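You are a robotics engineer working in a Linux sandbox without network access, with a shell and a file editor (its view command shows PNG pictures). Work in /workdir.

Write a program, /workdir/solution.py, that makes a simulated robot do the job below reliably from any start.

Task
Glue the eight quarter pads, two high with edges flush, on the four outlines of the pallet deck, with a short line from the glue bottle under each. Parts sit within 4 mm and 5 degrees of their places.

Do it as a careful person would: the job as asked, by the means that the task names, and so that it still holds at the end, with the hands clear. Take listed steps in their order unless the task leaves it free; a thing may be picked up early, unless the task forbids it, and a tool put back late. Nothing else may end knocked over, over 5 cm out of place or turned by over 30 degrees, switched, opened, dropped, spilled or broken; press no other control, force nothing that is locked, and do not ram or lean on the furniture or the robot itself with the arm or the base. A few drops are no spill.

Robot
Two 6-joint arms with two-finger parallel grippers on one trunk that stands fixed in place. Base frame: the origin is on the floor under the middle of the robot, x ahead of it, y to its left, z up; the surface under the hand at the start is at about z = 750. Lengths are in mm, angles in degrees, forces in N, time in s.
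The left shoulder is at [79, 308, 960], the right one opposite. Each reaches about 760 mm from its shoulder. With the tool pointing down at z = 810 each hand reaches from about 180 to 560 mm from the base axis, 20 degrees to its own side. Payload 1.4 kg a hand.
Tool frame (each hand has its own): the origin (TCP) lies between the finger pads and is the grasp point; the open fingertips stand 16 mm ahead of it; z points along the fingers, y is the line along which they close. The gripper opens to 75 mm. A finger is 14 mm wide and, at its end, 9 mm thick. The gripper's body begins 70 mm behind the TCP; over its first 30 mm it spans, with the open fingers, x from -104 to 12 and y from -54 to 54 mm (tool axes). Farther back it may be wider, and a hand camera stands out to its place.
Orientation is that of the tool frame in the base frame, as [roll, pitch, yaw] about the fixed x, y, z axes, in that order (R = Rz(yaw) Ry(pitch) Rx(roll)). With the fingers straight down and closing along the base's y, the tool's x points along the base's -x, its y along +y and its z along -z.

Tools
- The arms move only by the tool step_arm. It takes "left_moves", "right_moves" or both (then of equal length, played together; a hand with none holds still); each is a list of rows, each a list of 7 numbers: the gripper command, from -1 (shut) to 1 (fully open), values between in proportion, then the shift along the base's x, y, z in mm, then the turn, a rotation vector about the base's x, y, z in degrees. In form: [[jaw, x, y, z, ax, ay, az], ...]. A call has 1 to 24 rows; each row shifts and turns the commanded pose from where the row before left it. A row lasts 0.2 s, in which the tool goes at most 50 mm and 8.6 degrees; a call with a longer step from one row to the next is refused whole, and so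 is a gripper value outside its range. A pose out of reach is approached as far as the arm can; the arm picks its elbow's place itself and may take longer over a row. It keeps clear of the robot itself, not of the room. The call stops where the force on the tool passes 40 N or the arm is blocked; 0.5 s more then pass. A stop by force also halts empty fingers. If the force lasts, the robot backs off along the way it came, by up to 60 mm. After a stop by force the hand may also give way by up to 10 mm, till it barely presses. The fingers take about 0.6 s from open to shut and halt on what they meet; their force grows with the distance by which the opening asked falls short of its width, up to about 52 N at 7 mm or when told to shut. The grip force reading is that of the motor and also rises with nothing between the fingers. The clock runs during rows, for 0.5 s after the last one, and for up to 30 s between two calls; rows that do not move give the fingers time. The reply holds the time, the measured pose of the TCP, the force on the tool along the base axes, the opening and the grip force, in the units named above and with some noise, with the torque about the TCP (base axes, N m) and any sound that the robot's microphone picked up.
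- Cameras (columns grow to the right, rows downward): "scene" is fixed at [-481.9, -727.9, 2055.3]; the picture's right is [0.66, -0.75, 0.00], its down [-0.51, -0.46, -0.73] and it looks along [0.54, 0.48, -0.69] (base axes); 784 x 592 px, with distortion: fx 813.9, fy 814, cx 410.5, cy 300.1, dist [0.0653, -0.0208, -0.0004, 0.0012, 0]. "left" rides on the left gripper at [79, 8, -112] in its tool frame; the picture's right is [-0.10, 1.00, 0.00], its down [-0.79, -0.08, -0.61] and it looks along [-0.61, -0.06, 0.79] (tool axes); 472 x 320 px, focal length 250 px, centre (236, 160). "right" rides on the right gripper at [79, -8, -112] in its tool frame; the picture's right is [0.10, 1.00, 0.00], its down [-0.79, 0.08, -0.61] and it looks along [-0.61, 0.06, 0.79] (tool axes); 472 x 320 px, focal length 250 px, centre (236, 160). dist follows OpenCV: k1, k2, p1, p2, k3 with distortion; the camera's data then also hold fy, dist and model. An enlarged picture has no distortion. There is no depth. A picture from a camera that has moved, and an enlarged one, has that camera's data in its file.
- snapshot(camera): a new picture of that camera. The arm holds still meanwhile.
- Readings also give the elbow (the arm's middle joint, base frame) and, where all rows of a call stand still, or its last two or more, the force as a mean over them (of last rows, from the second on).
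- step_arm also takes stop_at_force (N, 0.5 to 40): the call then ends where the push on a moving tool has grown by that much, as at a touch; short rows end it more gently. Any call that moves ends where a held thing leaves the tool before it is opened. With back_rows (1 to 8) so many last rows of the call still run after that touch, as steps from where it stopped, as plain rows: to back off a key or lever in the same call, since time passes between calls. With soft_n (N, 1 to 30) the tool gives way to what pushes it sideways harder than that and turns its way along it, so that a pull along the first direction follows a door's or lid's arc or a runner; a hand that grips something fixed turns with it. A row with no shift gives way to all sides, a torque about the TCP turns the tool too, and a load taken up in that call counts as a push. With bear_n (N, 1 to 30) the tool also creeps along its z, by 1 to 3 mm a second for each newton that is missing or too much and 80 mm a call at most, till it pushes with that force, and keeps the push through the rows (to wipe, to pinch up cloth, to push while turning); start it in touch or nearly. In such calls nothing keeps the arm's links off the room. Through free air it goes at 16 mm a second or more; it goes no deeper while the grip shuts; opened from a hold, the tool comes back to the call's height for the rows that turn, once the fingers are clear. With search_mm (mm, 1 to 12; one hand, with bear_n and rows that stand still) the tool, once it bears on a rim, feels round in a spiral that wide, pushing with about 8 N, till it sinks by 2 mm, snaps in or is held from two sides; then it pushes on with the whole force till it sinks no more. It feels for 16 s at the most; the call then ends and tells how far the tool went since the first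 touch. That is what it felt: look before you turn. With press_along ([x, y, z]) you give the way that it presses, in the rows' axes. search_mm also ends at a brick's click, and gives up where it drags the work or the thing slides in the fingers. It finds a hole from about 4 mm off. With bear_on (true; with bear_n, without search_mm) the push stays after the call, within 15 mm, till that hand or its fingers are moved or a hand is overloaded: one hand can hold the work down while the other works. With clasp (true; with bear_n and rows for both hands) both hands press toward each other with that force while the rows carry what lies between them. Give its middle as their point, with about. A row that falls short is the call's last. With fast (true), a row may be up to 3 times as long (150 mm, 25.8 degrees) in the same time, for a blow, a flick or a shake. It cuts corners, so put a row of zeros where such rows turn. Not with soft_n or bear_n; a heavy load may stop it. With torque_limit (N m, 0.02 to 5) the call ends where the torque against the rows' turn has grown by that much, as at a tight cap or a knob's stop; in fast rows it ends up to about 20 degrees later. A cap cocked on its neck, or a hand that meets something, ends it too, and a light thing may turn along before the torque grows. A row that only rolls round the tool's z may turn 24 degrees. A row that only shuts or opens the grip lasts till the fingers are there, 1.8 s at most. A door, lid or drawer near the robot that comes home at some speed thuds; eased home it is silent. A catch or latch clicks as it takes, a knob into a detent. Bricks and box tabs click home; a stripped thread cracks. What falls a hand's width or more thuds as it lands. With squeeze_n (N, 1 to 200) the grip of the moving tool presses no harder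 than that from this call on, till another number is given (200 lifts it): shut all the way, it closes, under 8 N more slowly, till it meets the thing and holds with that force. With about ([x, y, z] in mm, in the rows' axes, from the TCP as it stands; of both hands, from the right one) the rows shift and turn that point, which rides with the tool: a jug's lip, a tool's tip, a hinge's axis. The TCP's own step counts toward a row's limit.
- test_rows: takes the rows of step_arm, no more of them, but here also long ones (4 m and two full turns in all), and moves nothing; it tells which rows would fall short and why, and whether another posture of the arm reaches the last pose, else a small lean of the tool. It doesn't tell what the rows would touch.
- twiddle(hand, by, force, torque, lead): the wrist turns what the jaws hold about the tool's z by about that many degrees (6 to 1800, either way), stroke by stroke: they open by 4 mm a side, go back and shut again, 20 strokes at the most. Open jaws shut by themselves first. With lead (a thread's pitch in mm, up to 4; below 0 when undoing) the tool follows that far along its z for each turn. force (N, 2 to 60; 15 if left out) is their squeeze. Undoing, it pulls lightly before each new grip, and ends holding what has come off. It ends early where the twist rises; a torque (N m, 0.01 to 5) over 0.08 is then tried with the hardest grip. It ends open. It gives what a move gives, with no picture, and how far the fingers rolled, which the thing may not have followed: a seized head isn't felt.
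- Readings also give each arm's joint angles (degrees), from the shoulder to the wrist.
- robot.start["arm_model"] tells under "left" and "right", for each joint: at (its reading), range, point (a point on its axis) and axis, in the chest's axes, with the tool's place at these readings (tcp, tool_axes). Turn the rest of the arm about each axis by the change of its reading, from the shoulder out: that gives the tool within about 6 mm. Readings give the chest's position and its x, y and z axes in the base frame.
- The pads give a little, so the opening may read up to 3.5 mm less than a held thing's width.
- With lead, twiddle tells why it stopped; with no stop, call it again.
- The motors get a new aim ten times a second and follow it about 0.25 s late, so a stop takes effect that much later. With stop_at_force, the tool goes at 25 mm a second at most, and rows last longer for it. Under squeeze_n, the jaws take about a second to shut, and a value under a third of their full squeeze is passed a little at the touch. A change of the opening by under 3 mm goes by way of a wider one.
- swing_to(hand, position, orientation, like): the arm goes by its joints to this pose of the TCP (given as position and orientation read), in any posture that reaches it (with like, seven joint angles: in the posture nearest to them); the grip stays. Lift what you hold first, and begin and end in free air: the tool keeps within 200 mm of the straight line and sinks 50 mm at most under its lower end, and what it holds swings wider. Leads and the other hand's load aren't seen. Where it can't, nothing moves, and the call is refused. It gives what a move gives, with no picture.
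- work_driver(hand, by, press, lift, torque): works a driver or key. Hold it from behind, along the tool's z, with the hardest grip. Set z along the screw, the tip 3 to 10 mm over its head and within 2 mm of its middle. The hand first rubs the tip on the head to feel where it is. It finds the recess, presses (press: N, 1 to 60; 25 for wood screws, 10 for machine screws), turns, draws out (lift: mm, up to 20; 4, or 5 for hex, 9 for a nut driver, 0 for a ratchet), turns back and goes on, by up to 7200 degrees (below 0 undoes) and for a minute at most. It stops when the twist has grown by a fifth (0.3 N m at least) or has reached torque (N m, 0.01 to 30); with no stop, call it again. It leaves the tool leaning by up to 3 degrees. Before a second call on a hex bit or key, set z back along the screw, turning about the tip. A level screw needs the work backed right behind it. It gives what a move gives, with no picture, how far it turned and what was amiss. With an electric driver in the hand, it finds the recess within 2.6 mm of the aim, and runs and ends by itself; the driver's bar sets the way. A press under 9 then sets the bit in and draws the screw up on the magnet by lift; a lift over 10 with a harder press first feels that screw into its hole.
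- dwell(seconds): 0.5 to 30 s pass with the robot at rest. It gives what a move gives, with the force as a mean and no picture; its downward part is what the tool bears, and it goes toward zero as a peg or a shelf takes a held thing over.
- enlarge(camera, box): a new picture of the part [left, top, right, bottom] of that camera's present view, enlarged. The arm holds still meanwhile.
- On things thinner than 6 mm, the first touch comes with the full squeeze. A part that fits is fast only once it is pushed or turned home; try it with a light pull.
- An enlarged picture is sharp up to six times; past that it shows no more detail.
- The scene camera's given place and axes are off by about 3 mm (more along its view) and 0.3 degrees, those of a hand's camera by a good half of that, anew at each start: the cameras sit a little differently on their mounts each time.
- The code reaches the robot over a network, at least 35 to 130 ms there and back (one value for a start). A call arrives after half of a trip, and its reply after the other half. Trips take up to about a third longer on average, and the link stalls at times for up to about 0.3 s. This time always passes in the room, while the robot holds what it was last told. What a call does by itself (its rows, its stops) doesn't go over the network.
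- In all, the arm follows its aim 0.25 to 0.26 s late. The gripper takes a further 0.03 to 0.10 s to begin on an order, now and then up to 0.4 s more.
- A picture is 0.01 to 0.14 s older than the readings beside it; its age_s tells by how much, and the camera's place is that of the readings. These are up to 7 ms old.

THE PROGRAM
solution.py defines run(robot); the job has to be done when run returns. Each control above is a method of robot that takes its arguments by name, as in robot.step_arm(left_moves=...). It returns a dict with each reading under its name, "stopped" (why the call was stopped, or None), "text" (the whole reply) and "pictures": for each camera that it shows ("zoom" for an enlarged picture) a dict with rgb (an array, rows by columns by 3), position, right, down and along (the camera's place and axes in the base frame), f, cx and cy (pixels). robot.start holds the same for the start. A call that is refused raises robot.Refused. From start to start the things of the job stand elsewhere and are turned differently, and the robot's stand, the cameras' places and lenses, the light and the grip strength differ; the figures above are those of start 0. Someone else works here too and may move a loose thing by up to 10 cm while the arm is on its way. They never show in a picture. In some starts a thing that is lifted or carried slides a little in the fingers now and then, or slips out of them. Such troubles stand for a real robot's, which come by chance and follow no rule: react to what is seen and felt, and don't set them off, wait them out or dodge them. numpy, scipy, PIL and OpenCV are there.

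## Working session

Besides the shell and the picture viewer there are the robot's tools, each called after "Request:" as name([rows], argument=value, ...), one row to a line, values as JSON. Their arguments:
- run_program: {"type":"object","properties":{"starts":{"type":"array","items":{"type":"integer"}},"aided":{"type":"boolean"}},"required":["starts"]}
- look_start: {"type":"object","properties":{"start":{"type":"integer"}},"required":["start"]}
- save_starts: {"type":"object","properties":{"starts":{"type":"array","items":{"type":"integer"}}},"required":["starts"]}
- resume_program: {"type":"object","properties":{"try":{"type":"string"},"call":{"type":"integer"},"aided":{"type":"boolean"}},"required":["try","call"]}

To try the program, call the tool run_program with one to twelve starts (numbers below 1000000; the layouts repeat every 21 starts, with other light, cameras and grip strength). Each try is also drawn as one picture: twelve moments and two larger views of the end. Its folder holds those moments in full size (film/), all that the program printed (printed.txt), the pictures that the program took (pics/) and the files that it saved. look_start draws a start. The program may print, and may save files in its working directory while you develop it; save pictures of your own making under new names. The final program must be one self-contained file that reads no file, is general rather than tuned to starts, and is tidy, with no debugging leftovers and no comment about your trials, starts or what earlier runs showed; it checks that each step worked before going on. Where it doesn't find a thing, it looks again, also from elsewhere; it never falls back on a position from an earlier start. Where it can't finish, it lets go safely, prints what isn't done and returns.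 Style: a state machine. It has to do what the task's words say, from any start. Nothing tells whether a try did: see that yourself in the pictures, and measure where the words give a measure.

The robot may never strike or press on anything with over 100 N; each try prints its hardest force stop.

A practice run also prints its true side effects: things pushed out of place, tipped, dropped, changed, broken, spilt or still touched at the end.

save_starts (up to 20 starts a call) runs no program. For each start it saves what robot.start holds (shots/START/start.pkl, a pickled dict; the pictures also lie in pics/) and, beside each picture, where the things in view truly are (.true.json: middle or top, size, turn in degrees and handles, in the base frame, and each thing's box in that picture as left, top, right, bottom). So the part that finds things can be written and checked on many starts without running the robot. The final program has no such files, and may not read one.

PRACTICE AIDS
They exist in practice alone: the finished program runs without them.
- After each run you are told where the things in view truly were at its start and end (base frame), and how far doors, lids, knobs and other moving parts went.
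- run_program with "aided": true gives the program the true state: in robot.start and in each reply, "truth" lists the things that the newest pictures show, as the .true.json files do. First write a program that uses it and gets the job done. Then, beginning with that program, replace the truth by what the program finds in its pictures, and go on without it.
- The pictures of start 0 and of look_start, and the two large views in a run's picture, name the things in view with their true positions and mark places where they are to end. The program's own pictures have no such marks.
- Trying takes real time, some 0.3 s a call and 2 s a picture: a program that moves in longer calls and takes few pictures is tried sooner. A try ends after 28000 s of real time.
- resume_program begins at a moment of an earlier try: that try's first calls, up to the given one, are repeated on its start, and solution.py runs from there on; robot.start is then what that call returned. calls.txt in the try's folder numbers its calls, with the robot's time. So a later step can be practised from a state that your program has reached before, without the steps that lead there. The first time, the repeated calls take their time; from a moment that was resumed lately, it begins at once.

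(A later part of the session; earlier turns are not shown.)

```bash
cd /workdir; cat src/10_base.py src/20_vision.py
```

```text
"""Glue eight quarter pads, two high and flush, on the four outlines of the pallet deck.

The job is a state machine (class Job, at the end). Lengths are in mm and angles in degrees.
Poses are 4 x 4 matrices in the base frame; most helpers also take stacks of them.
"""
import re
from collections import namedtuple
from dataclasses import dataclass
from itertools import product

import cv2
import numpy as np
from numpy.linalg import inv, norm
from scipy.optimize import least_squares, linear_sum_assignment
from scipy.spatial.transform import Rotation

# ------------------------------------------------------------------------------------ the things

TABLE = 750.0
PAD = np.array([50.0, 26.5, 15.0])          # half sizes; a pad's frame lies in its middle
LINER = 1.2                                 # the thickness of its top and bottom sheets
DECK = np.array([150.0, 100.0, 7.5])        # half sizes; the deck's frame lies on its top
DECK_TOP = 773.0
OUTLINES = [(x, y) for y in (61.5, -61.5) for x in (-88.0, 88.0)]
OUTLINE = (51.5, 28.0)                      # half sizes, to the middle of the printed line
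BOTTLE_RADIUS = 21.0                        # the bottle's frame lies at its tip, which points down
BOTTLE_LENGTH = 142.0
LABEL = (78.0, 128.0)                       # the black band, measured from the tip
HOLDER_FLOOR, HOLDER_RIM = 768.0, 821.0
BENCH = ((-425.0, 470.0), (-150.0, 380.0))  # the free work top round the deck, in the deck's frame


class Trouble(Exception):
    """A step didn't work as it should."""


# -------------------------------------------------------------------------------------- geometry

X, Y, Z = 0, 1, 2


def shift(x=0.0, y=0.0, z=0.0):
    offset = np.stack(np.broadcast_arrays(x, y, z), -1)
    pose = np.tile(np.eye(4), offset.shape[:-1] + (1, 1))
    pose[..., :3, 3] = offset
    return pose


def turn(axis, degrees):
    angle = np.radians(degrees)
    pose = np.tile(np.eye(4), np.shape(angle) + (1, 1))
    i, j = (axis + 1) % 3, (axis + 2) % 3
    pose[..., i, i] = pose[..., j, j] = np.cos(angle)
    pose[..., j, i], pose[..., i, j] = np.sin(angle), -np.sin(angle)
    return pose


def twist(step):
    """The pose for a shift and a rotation vector (six numbers)."""
    step = np.asarray(step, float)
    pose = shift(*step[..., :3].T)
    pose[..., :3, :3] = Rotation.from_rotvec(step[..., 3:], degrees=True).as_matrix()
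    return pose


def untwist(pose):
    rotation = Rotation.from_matrix(pose[..., :3, :3]).as_rotvec(degrees=True)
    return np.concatenate([pose[..., :3, 3], rotation], -1)


def step_between(a, b):
    """The shift and the turn, along the base axes, that lead from one pose to another."""
    step = untwist(b @ inv(a))
    step[..., :3] = b[..., :3, 3] - a[..., :3, 3]
    return step


def apply(pose, points):
    return np.asarray(points) @ np.swapaxes(pose[..., :3, :3], -1, -2) + pose[..., None, :3, 3]


def flat(x, y, z, yaw=0.0):
    return shift(x, y, z) @ turn(Z, yaw)


def heading(vector):
    return np.degrees(np.arctan2(vector[..., 1], vector[..., 0]))


def levelled(pose, z):
    return flat(pose[0, 3], pose[1, 3], z, heading(pose[:3, 0]))


def apart(a, b):
    """The distance between two poses as seen from above."""
    return norm(a[..., :2, 3] - b[..., :2, 3], axis=-1)


def likeness(poses, others):
    """For each pose: 1 for each of the others that it equals, and less for one that it is near to."""
    return sum(np.exp(-norm((poses - other)[..., :3, :] * [90, 90, 90, 1], axis=(-2, -1)) / 35) for other in others)


def raised(pose, by):
    return shift(z=by) @ pose


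def combinations(*values):
    return np.array(list(product(*values)), float).T


def pointing(tilt):
    """Fingers down and leaning towards +x by tilt, with the camera on the -x side."""
    return turn(Y, 180.0 - np.asarray(tilt))


# An upright solid in its own frame: a box of half sizes `half`, its sides rounded out by `radius`.
Solid = namedtuple("Solid", "pose half radius", defaults=(0.0,))


def block(frame, xs, ys, zs):
    low, high = np.array([xs, ys, zs], float).T
    return Solid(frame @ shift(*(low + high) / 2), (high - low) / 2)


def column(place, radius, bottom, top):
    middle = shift(place[0, 3], place[1, 3], (bottom + top) / 2)
    return Solid(middle, np.array([0.0, 0.0, (top - bottom) / 2]), radius)


def distance(points, solids):
    """The signed distance from each point to the nearest of the solids."""
    def outside(a, b):
        return np.hypot(np.maximum(a, 0), np.maximum(b, 0)) + np.minimum(np.maximum(a, b), 0)

    nearest = np.full(points.shape[:-1], np.inf)
    for pose, half, radius in solids:
        d = np.abs((points - pose[:3, 3]) @ pose[:3, :3]) - half
        nearest = np.minimum(nearest, outside(outside(d[..., 0], d[..., 1]) - radius, d[..., 2]))
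    return nearest


def rim(half, spacing, gap=0.0):
    """Points along the sides of a rectangle at z = 0, and their outward normals."""
    points, normals = [], []
    for axis, sign in product((X, Y), (-1, 1)):
        length = half[1 - axis] - gap
        for along in np.linspace(-length, length, int(2 * length / spacing) + 1):
            normals.append(sign * np.eye(3)[axis])
            points.append(normals[-1] * half[axis] + np.eye(3)[1 - axis] * along)
    return np.array(points), np.array(normals)


# ------------------------------------------------------------------------------------ kinematics

UPPER_ARM, FOREARM, FOREARM_BEND = 264.0, np.hypot(245, 60), np.degrees(np.arctan2(60, 245))
WRIST_TO_TCP = shift(44.0, 0.0, 166.3)
LONGEST_SPAN = 513.5        # from shoulder to forearm's end; the elbow is never quite straight
JOINT_RANGE = np.array([[-148, -88, FOREARM_BEND + 12, -86, 3, -117], [173, 118, 173, 86, 177, 117]])
JOINT_STIFFNESS = np.array([80, 80, 80, 10, 10, 10.0])      # N m per radian
JOINT_FRICTION = np.array([0.24, 0.72, 0.52, 0.46, 0.28, 0.38])   # as a lag in degrees
FINGERTIP = 16.0
SHELF = block(np.eye(4), (-78, 161), (-431, 431), (802, 864))    # the robot's own shoulder plate


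def finger(sign, opening):
    """The corners of one finger's cross-sections, in the tool frame."""
    sections = ((FINGERTIP, -7, 7, 9), (0, -12, 7, 9), (-22, -32, 9, 13), (-46, -56, 11, 20), (-70, -80, 12, 27))
    return np.array([(x, sign * (opening / 2 + y), z)
                     for z, back, front, thick in sections for x in (back, front) for y in (0, thick)])


class Chain:
    """The kinematics of one arm (side 1: left, -1: right), whose stand may be a little off."""

    def __init__(self, side, stand_error=np.zeros(6)):
        self.side = side
        self.stand = shift(60.0, 300.0 * side, 960.0) @ twist(stand_error)

    def links(self, q):
        """The frames of shoulder, elbow, forearm's end, wrist and tool."""
        q = np.moveaxis(np.asarray(q), -1, 0)
        shoulder = self.stand @ turn(Z, -self.side * q[0]) @ shift(20.0)
        elbow = shoulder @ turn(Y, q[1]) @ shift(z=UPPER_ARM)
        forearm = elbow @ turn(Y, q[2] - 90) @ shift(245.0, 0.0, 60.0)
        wrist = forearm @ turn(Y, q[3] - 90) @ shift(z=-74.0)
        hand = wrist @ turn(X, self.side * (q[4] - 90)) @ turn(Z, self.side * q[5]) @ turn(Y, 180.0)
        return shoulder, elbow, forearm, wrist, hand @ WRIST_TO_TCP

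    def forward(self, q):
        return self.links(q)[-1]

    def inverse(self, pose):
        """The joint angles for a tool pose; out of reach, the arm is stretched towards it."""
        def corner(a, b, opposite):
            return np.degrees(np.arccos(np.clip((a * a + b * b - opposite ** 2) / (2 * a * b), -1, 1)))

        hand = inv(self.stand) @ pose @ inv(WRIST_TO_TCP)
        wrist = hand[..., :3, 3]
        swing = heading(wrist)
        r = turn(Z, -swing) @ hand @ turn(Y, 180.0)
        pitch = np.arctan2(r[..., 0, 2], r[..., 2, 2])
        lean = -np.degrees(np.arcsin(np.clip(r[..., 1, 2], -1, 1)))
        spin = np.degrees(np.arctan2(r[..., 1, 0], r[..., 1, 1]))
        out = norm(wrist[..., :2], axis=-1) - 20 + 74 * np.sin(pitch)
        up = wrist[..., 2] + 74 * np.cos(pitch)
        span = np.minimum(np.hypot(out, up), LONGEST_SPAN)
        shoulder = np.degrees(np.arctan2(out, up)) - corner(UPPER_ARM, span, FOREARM)
        elbow = 180 - corner(UPPER_ARM, FOREARM, span) + FOREARM_BEND
        nod = np.degrees(pitch) - shoulder - elbow + 180
        return np.stack([-self.side * swing, shoulder, elbow, nod, 90 + self.side * lean, self.side * spin], -1)

    def weight_moments(self, q):
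        """How hard the arm's own weight bears on each joint, in rough units."""
        frames = self.links(q)
        r = [(frame[..., :3, 3] * frames[0][..., :3, 0]).sum(-1) / 100 for frame in frames]
        masses = [((r[0] + r[1]) / 2, 1.4), ((r[1] + r[2]) / 2, 1.0), (r[3], 0.8), ((r[3] + r[4]) / 2, 0.7)]
        moments = [sum((at - r[j]) * mass for at, mass in masses[j:]) for j in range(3)]
        sideways = 0.6 * self.side * (frames[4][..., :3, 2] * frames[0][..., :3, 1]).sum(-1)
        return np.stack([0 * sideways, *moments, sideways, 0 * sideways], -1)

    def give(self, q, force, point):
        """How far the joints give way when the hand exerts a force at a point of the tool frame."""
        places = apply(self.forward(q[:, None] + np.vstack([np.zeros(6), 0.01 * np.eye(6)])), [point])[:, :, 0]
        levers = (places[:, 1:] - places[:, :1]) / np.radians(0.01) / 1000
        return np.degrees(levers @ np.asarray(force, float) / JOINT_STIFFNESS)

    def guard_gap(self, q, opening):
        """How far the fingers are from where the robot, which goes by its motors, shuns its own shelf."""
        sections = np.reshape([finger(sign, opening) for sign in (-1, 1)], (2, 5, 4, 3))
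        points = np.linspace(sections[:, :-1], sections[:, 1:], 3).reshape(-1, 3)
        points[:, X] *= np.where(points[:, X] < 0, 1.2, 0.6)
        return distance(apply(self.forward(q), points), [SHELF]).min(-1) - 7.5

    def clearance(self, q, opening, solids, load=None):
        """The gap between the solids and balls that cover the arm, its hand and what that holds."""
        shoulder, elbow, forearm, wrist, tool = self.links(q)
        hand = [(*point, 1.5) for sign in (-1, 1) for point in finger(sign, opening)]
        hand += [(x, y, -87, 21) for x in (-88, -60, -32, -4) for y in (-45, -15, 15, 45)]
        hand += [(-44, 0, -128, 42), (-44, 0, -166, 42), (40, 0, -115, 16), (84, 0, -119, 29)]
        hand = np.array(hand, float) if load is None else np.vstack([hand, load])
        centres = np.concatenate([apply(tool, hand[:, :3]), apply(wrist, [(55, 0, 0)]), apply(elbow, [(0, 0, 0)]),
                                  apply(forearm, [(0, 0, 0), (-70, 0, 0), (-140, 0, 0)])], -2)
        upper_arm = np.linspace(raised(shoulder, -90.0)[..., :3, 3], elbow[..., :3, 3], 8, axis=-2)
        camera = apply(tool, [(84, 0, -119)])
        camera_gap = np.minimum(norm(upper_arm - camera, axis=-1).min(-1) - 104, camera[..., 0, Z] - 26 - TABLE)
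        return np.minimum((distance(centres, solids) - np.r_[hand[:, 3], 44, 50, 45, 40, 40]).min(-1), camera_gap)


# ---------------------------------------------------------------------------------------- vision

# Points on the edges of a model, with the way along each edge, the way out, and what it looks like.
Edges = namedtuple("Edges", "points along outward respond")
Fit = namedtuple("Fit", "pose shown found information")


def camera_pose(picture):
    pose = shift(*picture["position"])
    pose[:3, :3] = np.array([picture["right"], picture["down"], picture["along"]]).T
    return pose


def shape_of(solid):
    """Points all over the box round a solid."""
    return apply(solid.pose, combinations(*[np.linspace(-1, 1, 7)] * 3).T * (solid.half + [solid.radius, solid.radius, 0]))


class View:
    """A picture, the pose of its camera, and the part of it that the robot's own hand leaves free."""

    def __init__(self, picture, camera, body, fingers):
        self.rgb = np.asarray(picture["rgb"], np.float32)
        self.camera, self.eye = camera, camera[:3, 3]
        self.focal = np.array([picture["f"], picture.get("fy", picture["f"])])
        self.centre = np.array([picture["cx"], picture["cy"]]) - 0.5
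        self.dist = picture.get("dist", np.zeros(5))
        self.frame = np.zeros(self.rgb.shape[:2], np.uint8)
        self.frame[3:-3, 3:-3] = 1
        self.beyond_body = self.without(body, self.frame)
        self.free = self.without(fingers, self.beyond_body)

    def pixels(self, points):
        local = (points - self.eye) @ self.camera[:3, :3]
        ray = np.clip(local[..., :2] / np.maximum(local[..., 2:], 1.0), -3, 3)
        u, v = ray[..., 0], ray[..., 1]
        k1, k2, p1, p2, k3 = self.dist
        r = np.minimum(u * u + v * v, 0.6)
        gain = 1 + r * (k1 + r * (k2 + r * k3))
        bent = np.stack([u * gain + 2 * p1 * u * v + p2 * (r + 2 * u * u),
                         v * gain + 2 * p2 * u * v + p1 * (r + 2 * v * v)], -1)
        return bent * self.focal + self.centre

    def without(self, shapes, mask=None):
        """The free part of the picture, less these convex shapes (each a set of points)."""
        mask = (self.free if mask is None else mask).copy()
        for shape in shapes:
            ahead = shape[(shape - self.eye) @ self.camera[:3, 2] > 0]
            if len(ahead):
                outline = cv2.convexHull(np.round(self.pixels(ahead)).astype(np.int32))
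                cv2.fillConvexPoly(mask, outline, 0)
                cv2.polylines(mask, [outline], True, 0, 5)
        return mask

    def sample(self, image, pixels):
        grid = pixels.reshape(-1, pixels.shape[-2], 2).astype(np.float32)
        return cv2.remap(image, grid, None, cv2.INTER_LINEAR).reshape(pixels.shape[:-1] + image.shape[2:])

    def shows(self, points, mask=None):
        return self.sample(self.free if mask is None else mask, self.pixels(points)) > 0

    def cardboard(self):
        """From -1 to 1 for each pixel: how much it looks like a lit cardboard top."""
        rgb = cv2.GaussianBlur(self.rgb, (0, 0), 0.8)
        amount = orange(rgb)
        tinted = amount > 0.35 * rgb[..., 0] + 5
        bright = np.percentile(amount[tinted], 92) if tinted.any() else 255.0
        return (np.clip((amount / bright - 0.35) * 5, 0, 1) * tinted * 2 - 1).astype(np.float32)


def orange(rgb):
    return rgb[..., 0] - rgb[..., 2]


# Each of the next five rates every place along colour profiles that cross an edge outwards
# (two samples a pixel); zero means "not here".

def printed_line(profiles):
    level = np.log(profiles[..., 0] + 5)
    dip = np.minimum(level[:, :-12], level[:, 12:]) - level[:, 6:-6]
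    tinted = orange(profiles) > 0.3 * profiles[..., 0] + 5
    return dip * (dip > 0.03) * tinted[:, :-12] * tinted[:, 12:]


def cardboard_edge(profiles):
    amount = orange(profiles)
    inside = amount[:, 3:-9]
    drop = inside - amount[:, 9:-3]
    sharp = (drop > 0.13 * inside + 3) & (amount[:, :-12] > 0.55 * amount.max(1, keepdims=True))
    sharp &= amount[:, :-12] > 0.3 * profiles[:, :-12, 0] + 5
< truncated lines 340-365 >
....pixels(apply(pose, edges.points + 0.1 * edges.along)) - at
    along /= norm(along, axis=1, keepdims=True) + 1e-9
    across = along[:, ::-1] * [1, -1]
    out = view.pixels(apply(pose, edges.points + 0.1 * edges.outward)) - at
    across *= np.sign((across * out).sum(1, keepdims=True))
    steps = np.arange(-reach - 3, reach + 3.1, 0.5)
    grid = at[:, None] + steps[:, None] * across[:, None]
    profiles = sum(view.sample(view.rgb, grid + k * along[:, None]) for k in (-1.5, 0, 1.5)) / 3
    response = edges.respond(cv2.GaussianBlur(profiles, (7, 1), 1.2))
    steps = steps[6:-6]
    peak = (response * np.exp(-0.5 * (steps / reach) ** 2)).argmax(1)
    near = response * (np.abs(np.arange(len(steps)) - peak[:, None]) <= 4)
    weight = np.maximum(near - 0.5 * near.max(1, keepdims=True), 0)
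    found = (weight.sum(1) > 0) & (peak > 0) & (peak < len(steps) - 1)
    offset = (weight * steps).sum(1) / (weight.sum(1) + 1e-9)
    moved = view.pixels(apply(pose @ twist(np.eye(6) * 0.01), edges.points))
    slope = ((moved - at) * across).sum(-1).T / 0.01
    return offset[found], slope[found]


def track(view, pose, model, spread, reaches=(8, 5, 3, 2.5)):
    """Fit a model to the picture. `model(pose)` lists its edges in view; `spread` is the doubt
    about the given pose, for the shift along and the turn about its own axes."""
    prior = np.diag(1 / (np.asarray(spread, float) + 1e-4) ** 2)
    state = np.zeros(6)
    for reach in reaches:
        now = pose @ twist(state)
        groups = [edges for edges in model(now) if len(edges.points)]
        if not groups:
            return Fit(pose, 0, 0, prior)
        offset, slope = (np.concatenate(part) for part in zip(*[measure(view, now, e, reach) for e in groups]))
        step, scale = np.zeros(6), float(reach)
        for _ in range(6):
            weight = 1 / (1 + ((offset - slope @ step) / scale) ** 2) ** 2
            information = slope.T @ (slope * weight[:, None]) + prior
            step = np.linalg.solve(information, slope.T @ (offset * weight) - prior @ state)
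            scale = max(0.7 * scale, reach / 3)
        state += step
    found = int((np.abs(offset - slope @ step) < 1.0).sum())
    return Fit(pose @ twist(state), sum(len(edges.points) for edges in groups), found, information)


def flat_edges(view, pose, points, normals, respond, mask):
    keep = view.shows(apply(pose, points), mask)
    return Edges(points[keep], np.cross([0, 0, 1.0], normals[keep]), normals[keep], respond)


def outline_edges(view, frame, place, mask=None):
    """The printed outline round `place`, which is given in `frame`."""
    points, normals = rim(OUTLINE, 4.0, 3.0)
    return flat_edges(view, frame, apply(place, points), normals @ place[:3, :3].T, printed_line, mask)


def top_edges(view, frame, pad=np.eye(4), mask=None):
    """The edges of the top of a pad, whose pose is given in `frame`."""
    points, normals = rim(PAD, 4.0, 3.0)
    return flat_edges(view, frame, apply(pad @ shift(z=PAD[Z]), points), normals @ pad[:3, :3].T, cardboard_edge, mask)


def by_contrast(view, frame, edges):
    """Split the edges of a top into strong ones, over a side face in view, and those that may be faint."""
    points, along, outward, _ = edges
    towards = apply(inv(frame), [view.eye]) - points
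    strong = (towards * outward).sum(1) > 0.12 * norm(towards, axis=1)
    return [Edges(points[part], along[part], outward[part], respond)
            for part, respond in ((strong, cardboard_edge), (~strong, faint_edge))]


def rectangles(view, evidence, plane, area, half, cell, least):
    """Rectangles in an area of a level plane that the evidence (an image, -1 to 1) fills, best first."""
    xs, ys = (np.arange(low - 60, high + 60, cell) for low, high in area)
    points = apply(plane, np.stack(np.broadcast_arrays(xs, ys[:, None], 0.0), -1))
    steep = view.eye[Z] - plane[Z, 3] > 0.25 * norm(points - view.eye, axis=-1)
    plan = (view.sample(evidence, view.pixels(points)) * steep).astype(np.float32)
    size = int(norm(half[:2]) / cell) + 5
    u, v = np.meshgrid(*[np.arange(-size, size + 1) * cell] * 2)
    angles = np.arange(0, 180, 10.0)
    scores = []
    for angle in np.radians(angles):
        beyond = np.maximum(np.abs(u * np.cos(angle) + v * np.sin(angle)) - half[X],
                            np.abs(v * np.cos(angle) - u * np.sin(angle)) - half[Y])
        inside, round_it = beyond < 0, (beyond > 0.5 * cell) & (beyond < 3 * cell)
        pattern = inside / inside.sum() - 0.6 * round_it / round_it.sum()
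        scores.append(cv2.filter2D(plan, -1, pattern.astype(np.float32), borderType=cv2.BORDER_CONSTANT))
    best, which = np.max(scores, 0), np.argmax(scores, 0)
    found = []
    while best.max() > least and len(found) < 14:
        row, col = np.unravel_index(best.argmax(), best.shape)
        found.append(plane @ flat(xs[col], ys[row], 0.0, angles[which[row, col]]))
        best[np.hypot(xs - xs[col], ys[:, None] - ys[row]) < 1.7 * half[Y]] = -1
    return found


def fit_deck(view, guess):
    """The bare deck near a rough guess, by its four outlines; None if they aren't there."""
    def model(pose):
        return [outline_edges(view, pose, shift(x, y)) for x, y in OUTLINES]

    starts = [guess @ shift(x, y) for x, y in ((0, 0), (12, 0), (-12, 0), (0, 12), (0, -12))]
    fits = [track(view, start, model, (30, 30, 20, 4, 4, 6), (12, 12, 8, 5, 3, 2.5)) for start in starts]
    fit = max(fits, key=lambda fit: fit.found)
    return fit if fit.found > max(110, 0.5 * fit.shown) else None


def deck_candidates(view):
    """Large cardboard rectangles within the robot's reach, with their y axes away from it."""
    found = rectangles(view, view.cardboard() * view.free, shift(z=DECK_TOP), ((0, 750), (-750, 750)), DECK + 8, 7.0, 0.3)
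    found = [pose for pose in found if norm(pose[:2, 3]) < 720][:3]
    return [pose if pose[:2, 1] @ pose[:2, 3] > 0 else pose @ turn(Z, 180.0) for pose in found]


def fit_pad(view, guess, spread=(15, 15, 2, 0.3, 0.3, 15), reaches=(8, 5, 3, 2.5), mask=None, least=42):
    """A loose pad near a guess; None unless most of its top's edges are found."""
    fit = track(view, guess, lambda pose: [top_edges(view, pose, mask=mask)], spread, reaches)
    if fit.found < max(least, 0.7 * fit.shown):
        return None
    points, normals = rim(PAD, 10.0, 6.0)
    towards = apply(inv(fit.pose), [view.eye]) - points
    facing = (towards * normals).sum(1) > 0.2 * norm(towards, axis=1)
    top = view.sample(view.rgb, view.pixels(apply(fit.pose, points - 8 * normals + [0, 0, PAD[Z]])))[:, 0]
    sides = view.sample(view.rgb, view.pixels(apply(fit.pose, points)))[facing, 0]
    return fit if len(sides) == 0 or np.median(sides) < 0.75 * np.median(top) else None


def search(view, guess, edges, spread, rate):
    """Find a model far from a guess, by trying many poses and closing in on the best of them.
    `rate(inside, outside)` tells how much two colours look like the two sides of its edges."""
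    random, spread = np.random.default_rng(0), np.asarray(spread, float)
    image = cv2.GaussianBlur(view.rgb, (0, 0), 0.7)
    best = np.zeros((1, 6))
    for scatter, gap in ((1.0, 6.0), (0.35, 4.5), (0.2, 3.0), (0.12, 2.0), (0.07, 1.5), (0.04, 1.5)):
        states = best[random.integers(len(best), size=1500)] + scatter * spread * random.normal(size=(1500, 6))
        states[:len(best)] = best
        poses = guess @ twist(states)
        at = view.pixels(apply(poses, edges.points))
        along = view.pixels(apply(poses, edges.points + edges.along)) - at
        across = along[..., ::-1] * [gap, -gap] / (norm(along, axis=-1, keepdims=True) + 1e-9)
        across *= np.sign(((view.pixels(apply(guess, edges.points + edges.outward)) - view.pixels(apply(guess, edges.points)))
                           * across[0]).sum(-1, keepdims=True))
        scores = rate(view.sample(image, at - across), view.sample(image, at + across)).mean(1)
        order = np.argsort(0.004 * ((states / (spread + 1e-6)) ** 2).sum(1) - scores)[:40]
        best = states[order]
    return guess @ twist(best[0]), scores[order[0]]


def cardboard_rim(inside, outside):
    tinted = np.clip((orange(inside) / (inside[..., 0] + 8) - 0.25) / 0.15, 0, 1)
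    return tinted * np.tanh(norm(np.log((outside + 8) / (inside + 8)), axis=-1) / 0.5)


def held_edges(view, pose):
    """The edges of a held pad: those of its top and, where its near end shows, of both liners there."""
    points, along, outward, _ = top_edges(view, pose, mask=view.beyond_body)
    if apply(inv(pose), [view.eye])[0, X] < -PAD[X]:
        points[outward[:, X] < 0, Z] -= LINER
    if apply(inv(pose), [view.eye])[0, X] < -PAD[X] - 10:
        low = np.linspace(-PAD, PAD * [-1, 1, -1], 22)[1:-1]
        low = low[view.shows(apply(pose, low), view.frame)]
        points, along, outward = map(np.vstack, ((points, low), (along, 0 * low + [0, 1, 0]), (outward, 0 * low + [0, 0, -1])))
    return Edges(points, along, outward, cardboard_end)


def fit_held_pad(view, guess):
    """The pad between the fingers, where it should be or else slid some way."""
    pose, score = search(view, guess, held_edges(view, guess), (3.0, 1.0, 6.0, 0.4, 6.0, 0.5), cardboard_rim)
    fit = track(view, pose, lambda pose: [held_edges(view, pose)], (1.5, 0.5, 1.5, 0.3, 1.0, 0.3), (3, 2.5, 2))
    return fit if score > 0.4 and fit.found >= 0.4 * fit.shown else None


def pad_has_slid(view, pose, tolerance):
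    """Whether the near end of a pad's top is farther than so many pixels from where it was."""
    points, along, outward, respond = held_edges(view, pose)
    near = outward[:, X] < 0
    if near.sum() < 6 or apply(inv(pose), [view.eye])[0, X] > -PAD[X] - 10:
        return False
    offsets, _ = measure(view, pose, Edges(points[near], along[near], outward[near], respond), tolerance + 2)
    return (np.abs(offsets) < tolerance).sum() < 0.5 * near.sum()


def pad_lies_at(view, pose, mask):
    """Whether the edges of a pad's top show at this pose, where its dark sides set them off."""
    edges = by_contrast(view, pose, top_edges(view, pose, mask=mask))[0]
    return len(edges.points) >= 6 and (np.abs(measure(view, pose, edges, 7)[0]) < 4).sum() >= 0.5 * len(edges.points)


def glue_on(view, surface):
    """For each millimetre along a pad's place, how many across it are white."""
    x, y = np.meshgrid(np.arange(-45.0, 46), np.arange(-22.0, 23))
    colour = view.sample(view.rgb, view.pixels(apply(surface, np.stack([x, y, 0 * x + 1], -1))))
    blue = colour[..., 2] / (colour[..., 0] + 1)
    return ((blue > np.median(blue) + 0.2) & (colour[..., 2] > 1.25 * np.median(colour[..., 2]))).sum(0)


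def bottle_edges(view, pose, pivot=0.0):
    """The two ends of the bottle's black band and the bottle's sides, in a frame `pivot` above its tip."""
    eye = apply(inv(pose), [view.eye])[0]
    edge_on = np.degrees(np.arccos(BOTTLE_RADIUS / max(norm(eye[:2]), BOTTLE_RADIUS)))
    ends = combinations(np.linspace(-0.75, 0.75, 13) * edge_on, LABEL)
    sides = combinations((-edge_on, edge_on), np.r_[56:76:3, 82:126:5])
    groups = []
    for (angle, z), respond in ((ends, label_edge), (sides, faint_edge)):
        frames = flat(0.0, 0.0, z - pivot, heading(eye) + angle) @ shift(BOTTLE_RADIUS)
        frames = frames[view.shows(apply(pose, frames[:, :3, 3]))]
        radial, around, up, points = np.moveaxis(frames[:, :3], -1, 0)
        away = up * np.sign(points[:, Z:] + pivot - np.mean(LABEL))
        groups.append(Edges(points, around, away, respond) if respond is label_edge else Edges(points, up, radial, respond))
    return groups


def shade(view, bottles, heights):
    """For each of these poses of the bottle, how light its near side is at those heights."""
    facing = bottles @ turn(Z, heading(apply(inv(bottles), [view.eye])[:, 0]))
    z, angle = combinations(heights, np.radians([-50, -17, 17, 50]))
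    points = apply(facing, np.c_[BOTTLE_RADIUS * np.cos(angle), BOTTLE_RADIUS * np.sin(angle), z])
    return np.percentile(view.sample(view.rgb, view.pixels(points)).mean(-1), 40, axis=1)


def fit_bottle(view, guess, spread=(15, 15, 1.5, 0.3, 0.3, 0), reaches=(8, 5, 3, 2.5), share=0.7):
    fit = track(view, guess, lambda pose: bottle_edges(view, pose), spread, reaches)
    return fit if fit.found >= max(20, share * fit.shown) else None


def fit_held_bottle(view, guess):
    """The bottle between the fingers, where it should be or else slid and turned some way."""
    pivot = LABEL[1] - 20
    hinge = inv(guess)[:3, :3] @ view.tool[:3, Y]
    fits = []
    for pitch in (0, -10, 10):
        poses = guess @ shift(z=pivot) @ twist([0, 0, 0, *pitch * hinge]) @ shift(z=np.arange(-44.0, 12) - pivot)
        body = np.min([shade(view, poses, [LABEL[0] - below]) for below in (2, 6, 10)], 0)
        start = poses[np.argmax(body / (shade(view, poses, [LABEL[0] + 2, LABEL[0] + 5]) + 15))]
        fits.append(track(view, start @ shift(z=pivot), lambda pose: bottle_edges(view, pose, pivot),
                          (4, 2, 4, 1.5, 5, 0), (12, 8, 5, 3, 2.5)))
        if fits[0].found >= max(30, 0.85 * fits[0].shown):
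            break
    fit = max(fits, key=lambda fit: fit.found - 0.5 * fit.shown)
    return fit._replace(pose=fit.pose @ shift(z=-pivot)) if fit.found >= max(20, 0.55 * fit.shown) else None


def find_bottle(view, deck):
    """The bottle, upright in its holder, anywhere on the bench; None if the picture doesn't show it."""
    x, y = combinations(*[np.arange(*span, 4.0) for span in BENCH])
    tips = apply(deck, np.c_[x, y, 0 * x + HOLDER_FLOOR - DECK_TOP])
    caps = (tips + [0, 0, BOTTLE_LENGTH]).reshape(len(np.unique(x)), -1, 3)
    colour = view.sample(view.rgb, view.pixels(caps)).reshape(-1, 3)
    tips = tips[view.shows(caps).ravel() & (colour.min(1) > 0.7 * colour.max(1)) & (colour.min(1) > 110)]
    if not len(tips):
        return None
    poses = shift(*tips.T)
    band = np.maximum(shade(view, poses, [LABEL[0] + 5, LABEL[0] + 9]), shade(view, poses, [LABEL[1] - 5, LABEL[1] - 9]))
    score = np.minimum(shade(view, poses, [LABEL[0] - 6]), shade(view, poses, [LABEL[1] + 6])) / (band + 15)
    for _ in range(3):
        best = poses[score.argmax()]
        fit = fit_bottle(view, best) if score.max() > 1.3 else None
        if fit and fit.shown > 45:
            return fit
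        score[apart(poses, best) < 25] = 0
    return None


def find_pads(view, deck, hidden=()):
    """The pads that lie flat on the bench, as far as the picture shows them beside the hidden shapes."""
    mask = view.without(hidden)
    evidence = view.cardboard() * view.without([shape_of(Solid(deck, DECK + [10, 12, -7]))], mask)
    found = []
    for top in rectangles(view, evidence, levelled(deck, TABLE + 2 * PAD[Z]), BENCH, PAD, 4.0, 0.65):
        fit = fit_pad(view, raised(top, -PAD[Z]), mask=mask)
        if fit and all(apart(fit.pose, other) > 45 for other in found):
            found.append(fit.pose)
    return found
```

```bash
cd /workdir; cat src/30_arm.py
```

```text
# ------------------------------------------------------------------------------------------ arms

OPEN = 75.0
SHOULDER = np.eye(6)[1]
Load = namedtuple("Load", "balls weight middle")     # in the frame of the thing that is held
LOADS = {"pad": Load(np.array([(x, y, 0, 15) for x in (-38, -13, 13, 38) for y in (-14, 14)]), 0.2, (0, 0, 0)),
         "bottle": Load(np.array([(0, 0, 9, 9), (0, 0, 24, 16), *[(0, 0, z, 23) for z in range(45, 126, 20)]]), 1.7, (0, 0, 80))}
Sighting = namedtuple("Sighting", "arm reading rising deck doubt")   # the deck in the camera's frame


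class Arm:
    """One arm. The poses given to it and by it are true ones, as far as it is calibrated."""

    # Its errors: the joints' zeros, their sag and their play, the camera's mount, the arm's stand.
    USUAL = np.r_[[0] * 6, 0, 0.04, 0, 0.1, 0.2, 0, 0.12, [0.05] * 5, [0] * 12]
    DOUBT = np.r_[1.0, 1.0, 1.0, 2.5, 1.5, 2.5, 0.01, 0.04, 0.04, 0.3, 0.3, 0.01, [0.05] * 6,
                  [2.0] * 3, [0.2] * 3, 4.0, 4.0, 2.0, 0.6, 0.6, 0.01]

    def __init__(self, robot, hand):
        self.robot, self.hand = robot, hand
        self.side = 1 if hand == "left" else -1
        self.motors = self.chain = Chain(self.side)
        self.errors = self.USUAL.copy()
        self.reply = robot.start
        self.aim = self.read_pose()
        self.mount = inv(self.aim) @ camera_pose(robot.start["pictures"][hand])
        self.lead = np.zeros(6)              # what the joints' aims need beyond their friction
        self.rising = np.zeros(6, int)       # the way each joint went last
        self.slack = np.zeros(6)             # how much of its friction each joint's aim has taken up
        self.jaw = OPEN
        self.holding = None                  # "pad" or "bottle"
        self.in_hand = None                  # its pose in the tool frame
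        self.taken_from = None               # its pose before it was lifted
        self.mishaps = []                    # the poses at which something went wrong
        self.rest = self.motors.stand @ turn(Z, 60.0 * self.side) @ shift(250.0, 0.0, 60.0) @ pointing(20.0)

    # -- readings

    def read_pose(self):
        pose = shift(*self.reply[f"{self.hand}_position"])
        pose[:3, :3] = Rotation.from_euler("xyz", self.reply[f"{self.hand}_orientation"], degrees=True).as_matrix()
        return pose

    def deviation(self, reading, rising, errors):
        """What to add to the motors' readings to get the true joint angles."""
        return errors[:6] + errors[6:12] * self.motors.weight_moments(reading) - errors[12:18] * (2 * rising - 1)

    def tool_and_camera(self, reading, rising, errors):
        tool = Chain(self.side, errors[24:]).forward(reading + self.deviation(reading, rising, errors))
        return tool, tool @ self.mount @ twist(errors[18:24])

    @property
    def q(self):
        reading = self.motors.inverse(self.read_pose())
        return reading + self.deviation(reading, self.rising, self.errors)

    @property
    def pose(self):
        return self.chain.forward(self.q)

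    @property
    def limits(self):
        return JOINT_RANGE + self.errors[:6]

    @property
    def opening(self):
        return self.reply[f"{self.hand}_gripper_width"]

    def look(self):
        picture = self.robot.snapshot(camera=self.hand)["pictures"][self.hand]
        reading = self.motors.inverse(camera_pose(picture) @ inv(self.mount))
        tool, camera = self.tool_and_camera(reading, self.rising, self.errors)
        body = shape_of(block(np.eye(4), (-104, 12), (-54, 54), (-100, -70)))
        fingers = [apply(tool, finger(sign, self.opening)) for sign in (-1, 1)]
        view = View(picture, camera, [apply(tool, body), shape_of(SHELF)], fingers)
        view.reading, view.tool = reading, tool
        return view

    def effort(self, poses, opening, solids):
        """A cost for each pose that grows near the joints' limits and the solids; inf where it can't be."""
        q = self.chain.inverse(poses)
        margin = np.minimum(q - self.limits[0], self.limits[1] - q).min(-1)
        cost = np.full(margin.shape, np.inf)
        within = margin > 3
        if within.any():
            q = q[within]
            room = self.chain.clearance(q, opening, solids)
            near = (poses[within][:, X, 3] < 320) & (room > 0)
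            room[near] = np.minimum(room[near], self.motors.guard_gap(q[near] - self.errors[:6], min(opening, 56)))
            strain = 30 * np.exp(-margin[within] / 7) + 40 * np.exp((JOINT_RANGE[0, 2] - q[:, 2]) / 12)
            cost[within] = np.where(room > 0, 25 * np.exp(-np.abs(room) / 5) + strain, np.inf)
        return cost + 30 * likeness(poses, self.mishaps)

    # -- motion

    def send(self, steps, **options):
        """Play the steps; long ones are split into rows."""
        rows = []
        for step in steps:
            parts = int(max(norm(step[:3]) / 49, norm(step[3:]) / 8.4)) + 1
            rows += [[2 * self.jaw / OPEN - 1, *(step / parts).tolist()]] * parts
        while rows:
            try:
                self.reply = self.robot.step_arm(**{f"{self.hand}_moves": rows[:24]}, **options)
            except self.robot.Refused as refusal:
                raise Trouble(f"a move was refused: {refusal}") from None
            if self.reply["stopped"]:
                self.aim = self.read_pose()
                raise Trouble(f"the {self.hand} arm was stopped: {self.reply['stopped']}")
            short = re.search(r"out of reach.*?row (\d+).*?short by ([\d.]+) mm and ([\d.]+)", self.reply["text"])
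            played = int(short[1]) if short else 24      # a row that falls short is a call's last
            for row in rows[:played]:
                self.move_aim(row[1:])
            if short:
                self.take_back(float(short[2]), float(short[3]))
            rows = rows[played:]

    def move_aim(self, step):
        turned = twist([0, 0, 0, *step[3:]]) @ self.aim
        turned[:3, 3] = self.aim[:3, 3] + step[:3]
        self.aim = turned

    def take_back(self, millimetres, degrees):
        """Where a row falls short by so much, the robot puts its aim back to what it can reach."""
        reached = self.motors.forward(self.motors.inverse(self.read_pose()) + self.slack + self.lead)
        step = step_between(self.aim, reached).reshape(2, 3)
        self.move_aim((step * np.minimum(1, np.c_[[millimetres, degrees]] / (norm(step, axis=1, keepdims=True) + 1e-9))).ravel())
        if millimetres > 12 or degrees > 8:
            raise Trouble(f"a pose is out of the {self.hand} arm's reach")

    def aim_at(self, angles):
        """Take the motors' aims through these joint angles, and give the arm time to get there."""
        poses = np.concatenate([self.aim[None], self.motors.forward(np.clip(angles, *JOINT_RANGE))])
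        self.send(np.vstack([step_between(poses[:-1], poses[1:]), np.zeros((1, 6))]))

    def paced(self, path, speed):
        """Joint angles along a path, one set for each row: `speed` mm a row, eased at both ends."""
        poses = self.chain.forward(path)
        steps = step_between(poses[:-1], poses[1:])
        turns = np.maximum(norm(steps[:, 3:], axis=1), np.abs(np.diff(path, axis=0)).max(1))
        cost = np.maximum(norm(steps[:, :3], axis=1) / speed, turns / min(7.5, speed / 4))
        gone = np.r_[0, np.cumsum(cost + 1e-9)]
        rows = np.arange(int(gone[-1]) + (3 if gone[-1] > 1 else 2))
        shares = np.cumsum(np.minimum(1, np.minimum((rows + 1) / 1.8, (len(rows) - rows) / 2.8)))
        return np.stack([np.interp(shares / shares[-1] * gone[-1], gone, joint) for joint in path.T], -1)

    def follow(self, path, speed, push=None, at=(0, 0, 0)):
        """Go along a path of joint angles, with the aims led ahead by what friction and load take.
        `push` is the force to exert at the point `at` of the tool frame, where the move touches."""
        rows, last = self.paced(path, speed), self.q
        rising = []
        for q in rows:
            moves = np.abs(q - last) > 0.03
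            self.rising = np.where(moves, q > last, self.rising)
            last = np.where(moves, q, last)
            rising.append(self.rising)
        rising = np.array(rising)
        aims = rows - self.deviation(rows - self.errors[:6], rising, self.errors) + (2 * rising - 1) * JOINT_FRICTION
        if self.holding:
            load = LOADS[self.holding]
            aims += self.chain.give(rows, (0, 0, load.weight), apply(self.in_hand, [load.middle])[0])
        if push is not None:
            aims += self.chain.give(rows, push, at)
        self.slack = (2 * self.rising - 1) * JOINT_FRICTION
        self.aim_at(aims + self.lead)
        if push is None:
            self.lead = np.clip(self.lead + 0.7 * np.clip(rows[-1] - self.q, -0.8, 0.8), -1.6, 1.6)

    def line(self, *goals, speed=20.0, **contact):
        """Move the tool straight to one pose after the other."""
        shares = np.linspace(0, 1, 16)[:, None]
        poses = [a @ twist(shares * untwist(inv(a) @ b)) for a, b in zip((self.pose, *goals), goals)]
        self.follow(np.clip(self.chain.inverse(np.concatenate(poses)), *self.limits), speed, **contact)

    def settle(self, goal, within):
        """Make up for what the last move fell short of its goal."""
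        for _ in range(3):
            if norm(step_between(self.pose, goal)[:3]) > within:
                self.line(goal, speed=8.0)

    def dip(self, height):
        """The turn of the shoulder that lowers the tool by so much."""
        return np.degrees(height / (apart(self.pose, self.chain.stand) - 20))

    def above(self, goal, height):
        """The pose from which the shoulder alone lowers the tool to the goal."""
        return self.chain.forward(self.chain.inverse(goal) - self.dip(height) * SHOULDER)

    def nudge(self, turns, share, steps=1):
        """Turn joints a little, taking up that share of their friction. A joint that is to stand
        still has its aim put in the middle of its friction, so that it doesn't creep."""
        slack = np.where(turns * self.slack > 0, self.slack, share * np.sign(turns) * JOINT_FRICTION)
        start = self.motors.inverse(self.aim) + slack - self.slack
        self.rising, self.slack = np.where(turns, turns > 0, self.rising), slack
        self.aim_at(start + np.linspace(1 / steps, 1, steps)[:, None] * turns)

    def trims(self, goal):
        """The turns of the shoulder and of the wrist that lead to a goal close by, and the wrist's share of the way."""
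        joints, needs = np.eye(6)[[1, 3, 4, 5]], [X, Y, Z, 5]
        effects = step_between(self.pose[None], self.chain.forward(self.q + 0.01 * joints))[:, needs] / 0.01
        turns = np.linalg.solve(effects.T, step_between(self.pose, goal)[needs])
        return turns[0], turns[1:] @ joints[1:], norm(turns[1:] @ effects[1:])

    def line_up(self, goal, height, within):
        """Stop so high above a goal close by, where the shoulder alone would lower the tool to it."""
        for attempt in range(8):
            drop, wrist, miss = self.trims(goal)
            drop -= self.dip(height)
            drop *= abs(drop) > self.dip(0.4 * height)
            if miss < within + 0.08 * attempt and not drop and not self.slack[[0, 2]].any():
                break
            wrist *= np.abs(wrist) > [0, 0, 0, 0.08, 0.12, 0.45]
            self.nudge(0.75 * wrist + 0.8 * drop * SHOULDER, 0.7)

    def touch_down(self, goal):
        """Lower the tool by the shoulder alone, till it is at the goal or gets no lower."""
        for _ in range(4):
            drop = self.trims(goal)[0]
            self.nudge((max(drop, 0.0) + self.dip(1.5)) * SHOULDER, 1.0, 2)
            if not self.dip(0.7) < self.trims(goal)[0] < drop - self.dip(0.4) and self.trims(goal)[0] < self.dip(2.5):
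                break

    def press(self, force):
        """Bear straight down on what the tool touches."""
        self.aim_at(self.motors.inverse(self.aim) + self.chain.give(self.q[None], (0, 0, -force), (0, 0, 0)))

    def travel(self, goal, solids, speed=45.0):
        """Go to a pose by the lowest way that clears the solids."""
        start, end = self.q, np.clip(self.chain.inverse(goal), *self.limits)
        u = np.linspace(0, 1, 61)
        across = self.chain.forward(start + np.clip((u[:, None] - 0.12) / 0.76, 0, 1) * (end - start))
        arch = np.clip(np.minimum(u, 1 - u) / 0.22, 0, 1)
        least_lack, way, balls = np.inf, None, None
        if self.holding:
            balls = LOADS[self.holding].balls
            balls = np.c_[apply(self.in_hand, balls[:, :3]), balls[:, 3]]
        for height in (0, 25, 50, 80, 120, 170, 230):
            path = np.clip(self.chain.inverse(raised(across, height * arch)), *self.limits)
            room = self.chain.clearance(path, max(self.jaw, self.opening), solids, balls)
            lack = (np.minimum(14, np.minimum(room[0] + 80 * u, room[-1] + 80 * (1 - u)) - 1) - room).max()
            if lack < least_lack - 1:
                least_lack, way = lack, path
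            if lack <= 0:
                break
        if least_lack > 12:
            raise Trouble(f"no free way for the {self.hand} arm")
        self.follow(way, speed)
        if np.abs(self.q - way[-1]).max() > 2.5:
            self.line(goal)

    def grip(self, opening, squeeze=25.0):
        self.jaw = opening
        self.send(np.zeros((2, 6)), squeeze_n=squeeze)

    def take_hold(self, thing, pose, slack=2.5):
        """Shut the fingers on a pad or the bottle, which is at that pose."""
        width, squeeze = (2 * PAD[Y], 30.0) if thing == "pad" else (2 * BOTTLE_RADIUS, 200.0)
        self.grip(0.0, squeeze)
        if not width - 5 < self.opening < width + slack:
            raise Trouble(f"the fingers shut to {self.opening:.0f} mm, not on the {thing}")
        self.holding, self.in_hand, self.taken_from = thing, inv(self.pose) @ pose, pose

    def look_at_hold(self):
        view = self.look()
        if self.opening < 35:
            raise Trouble(f"the {self.holding} has left the fingers")
        return view

    def tool_for(self, pose):
        """The tool's pose that puts the held thing at that pose."""
        return pose @ inv(self.in_hand)

    def let_go(self, opening):
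        self.holding = self.in_hand = None
        self.grip(opening)
        if self.opening < opening - 6:
            raise Trouble("the fingers don't open")

    def wait(self, seconds):
        self.reply = self.robot.dwell(seconds=float(np.clip(seconds, 0.5, 30)))


def calibrate(arms, sightings, deck):
    """Fit the arms' errors and the deck's pose to sightings of the deck; returns that pose."""
    arms = [arm for arm in arms if any(sighting.arm is arm for sighting in sightings)]
    floor = np.diag([0.5, 0.5, 0.4, 0.08, 0.08, 0.08]) ** 2

    def unpack(x):
        return deck @ flat(x[0], x[1], 0.0, x[2]), x[3:].reshape(len(arms), -1)

    def residuals(x):
        pose, scores = unpack(x)
        parts = [x[3:]]
        for arm, score in zip(arms, scores):
            readings, rising, seen, doubt = map(np.array, zip(*[s[1:] for s in sightings if s.arm is arm]))
            _, cameras = arm.tool_and_camera(readings, rising, Arm.USUAL + score * Arm.DOUBT)
            error = untwist(inv(cameras @ seen) @ pose)
            error = np.linalg.solve(np.linalg.cholesky(doubt + floor), error[..., None]).ravel()
            parts.append(error / (1 + (error / 6) ** 2) ** 0.25)
        return np.concatenate(parts)

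    start = np.r_[0, 0, 0, np.ravel([(arm.errors - Arm.USUAL) / Arm.DOUBT for arm in arms])]
    deck, scores = unpack(least_squares(residuals, start, ftol=1e-4).x)
    for arm, score in zip(arms, scores):
        arm.errors = Arm.USUAL + score * Arm.DOUBT
        arm.chain = Chain(arm.side, arm.errors[24:])
    return deck
```

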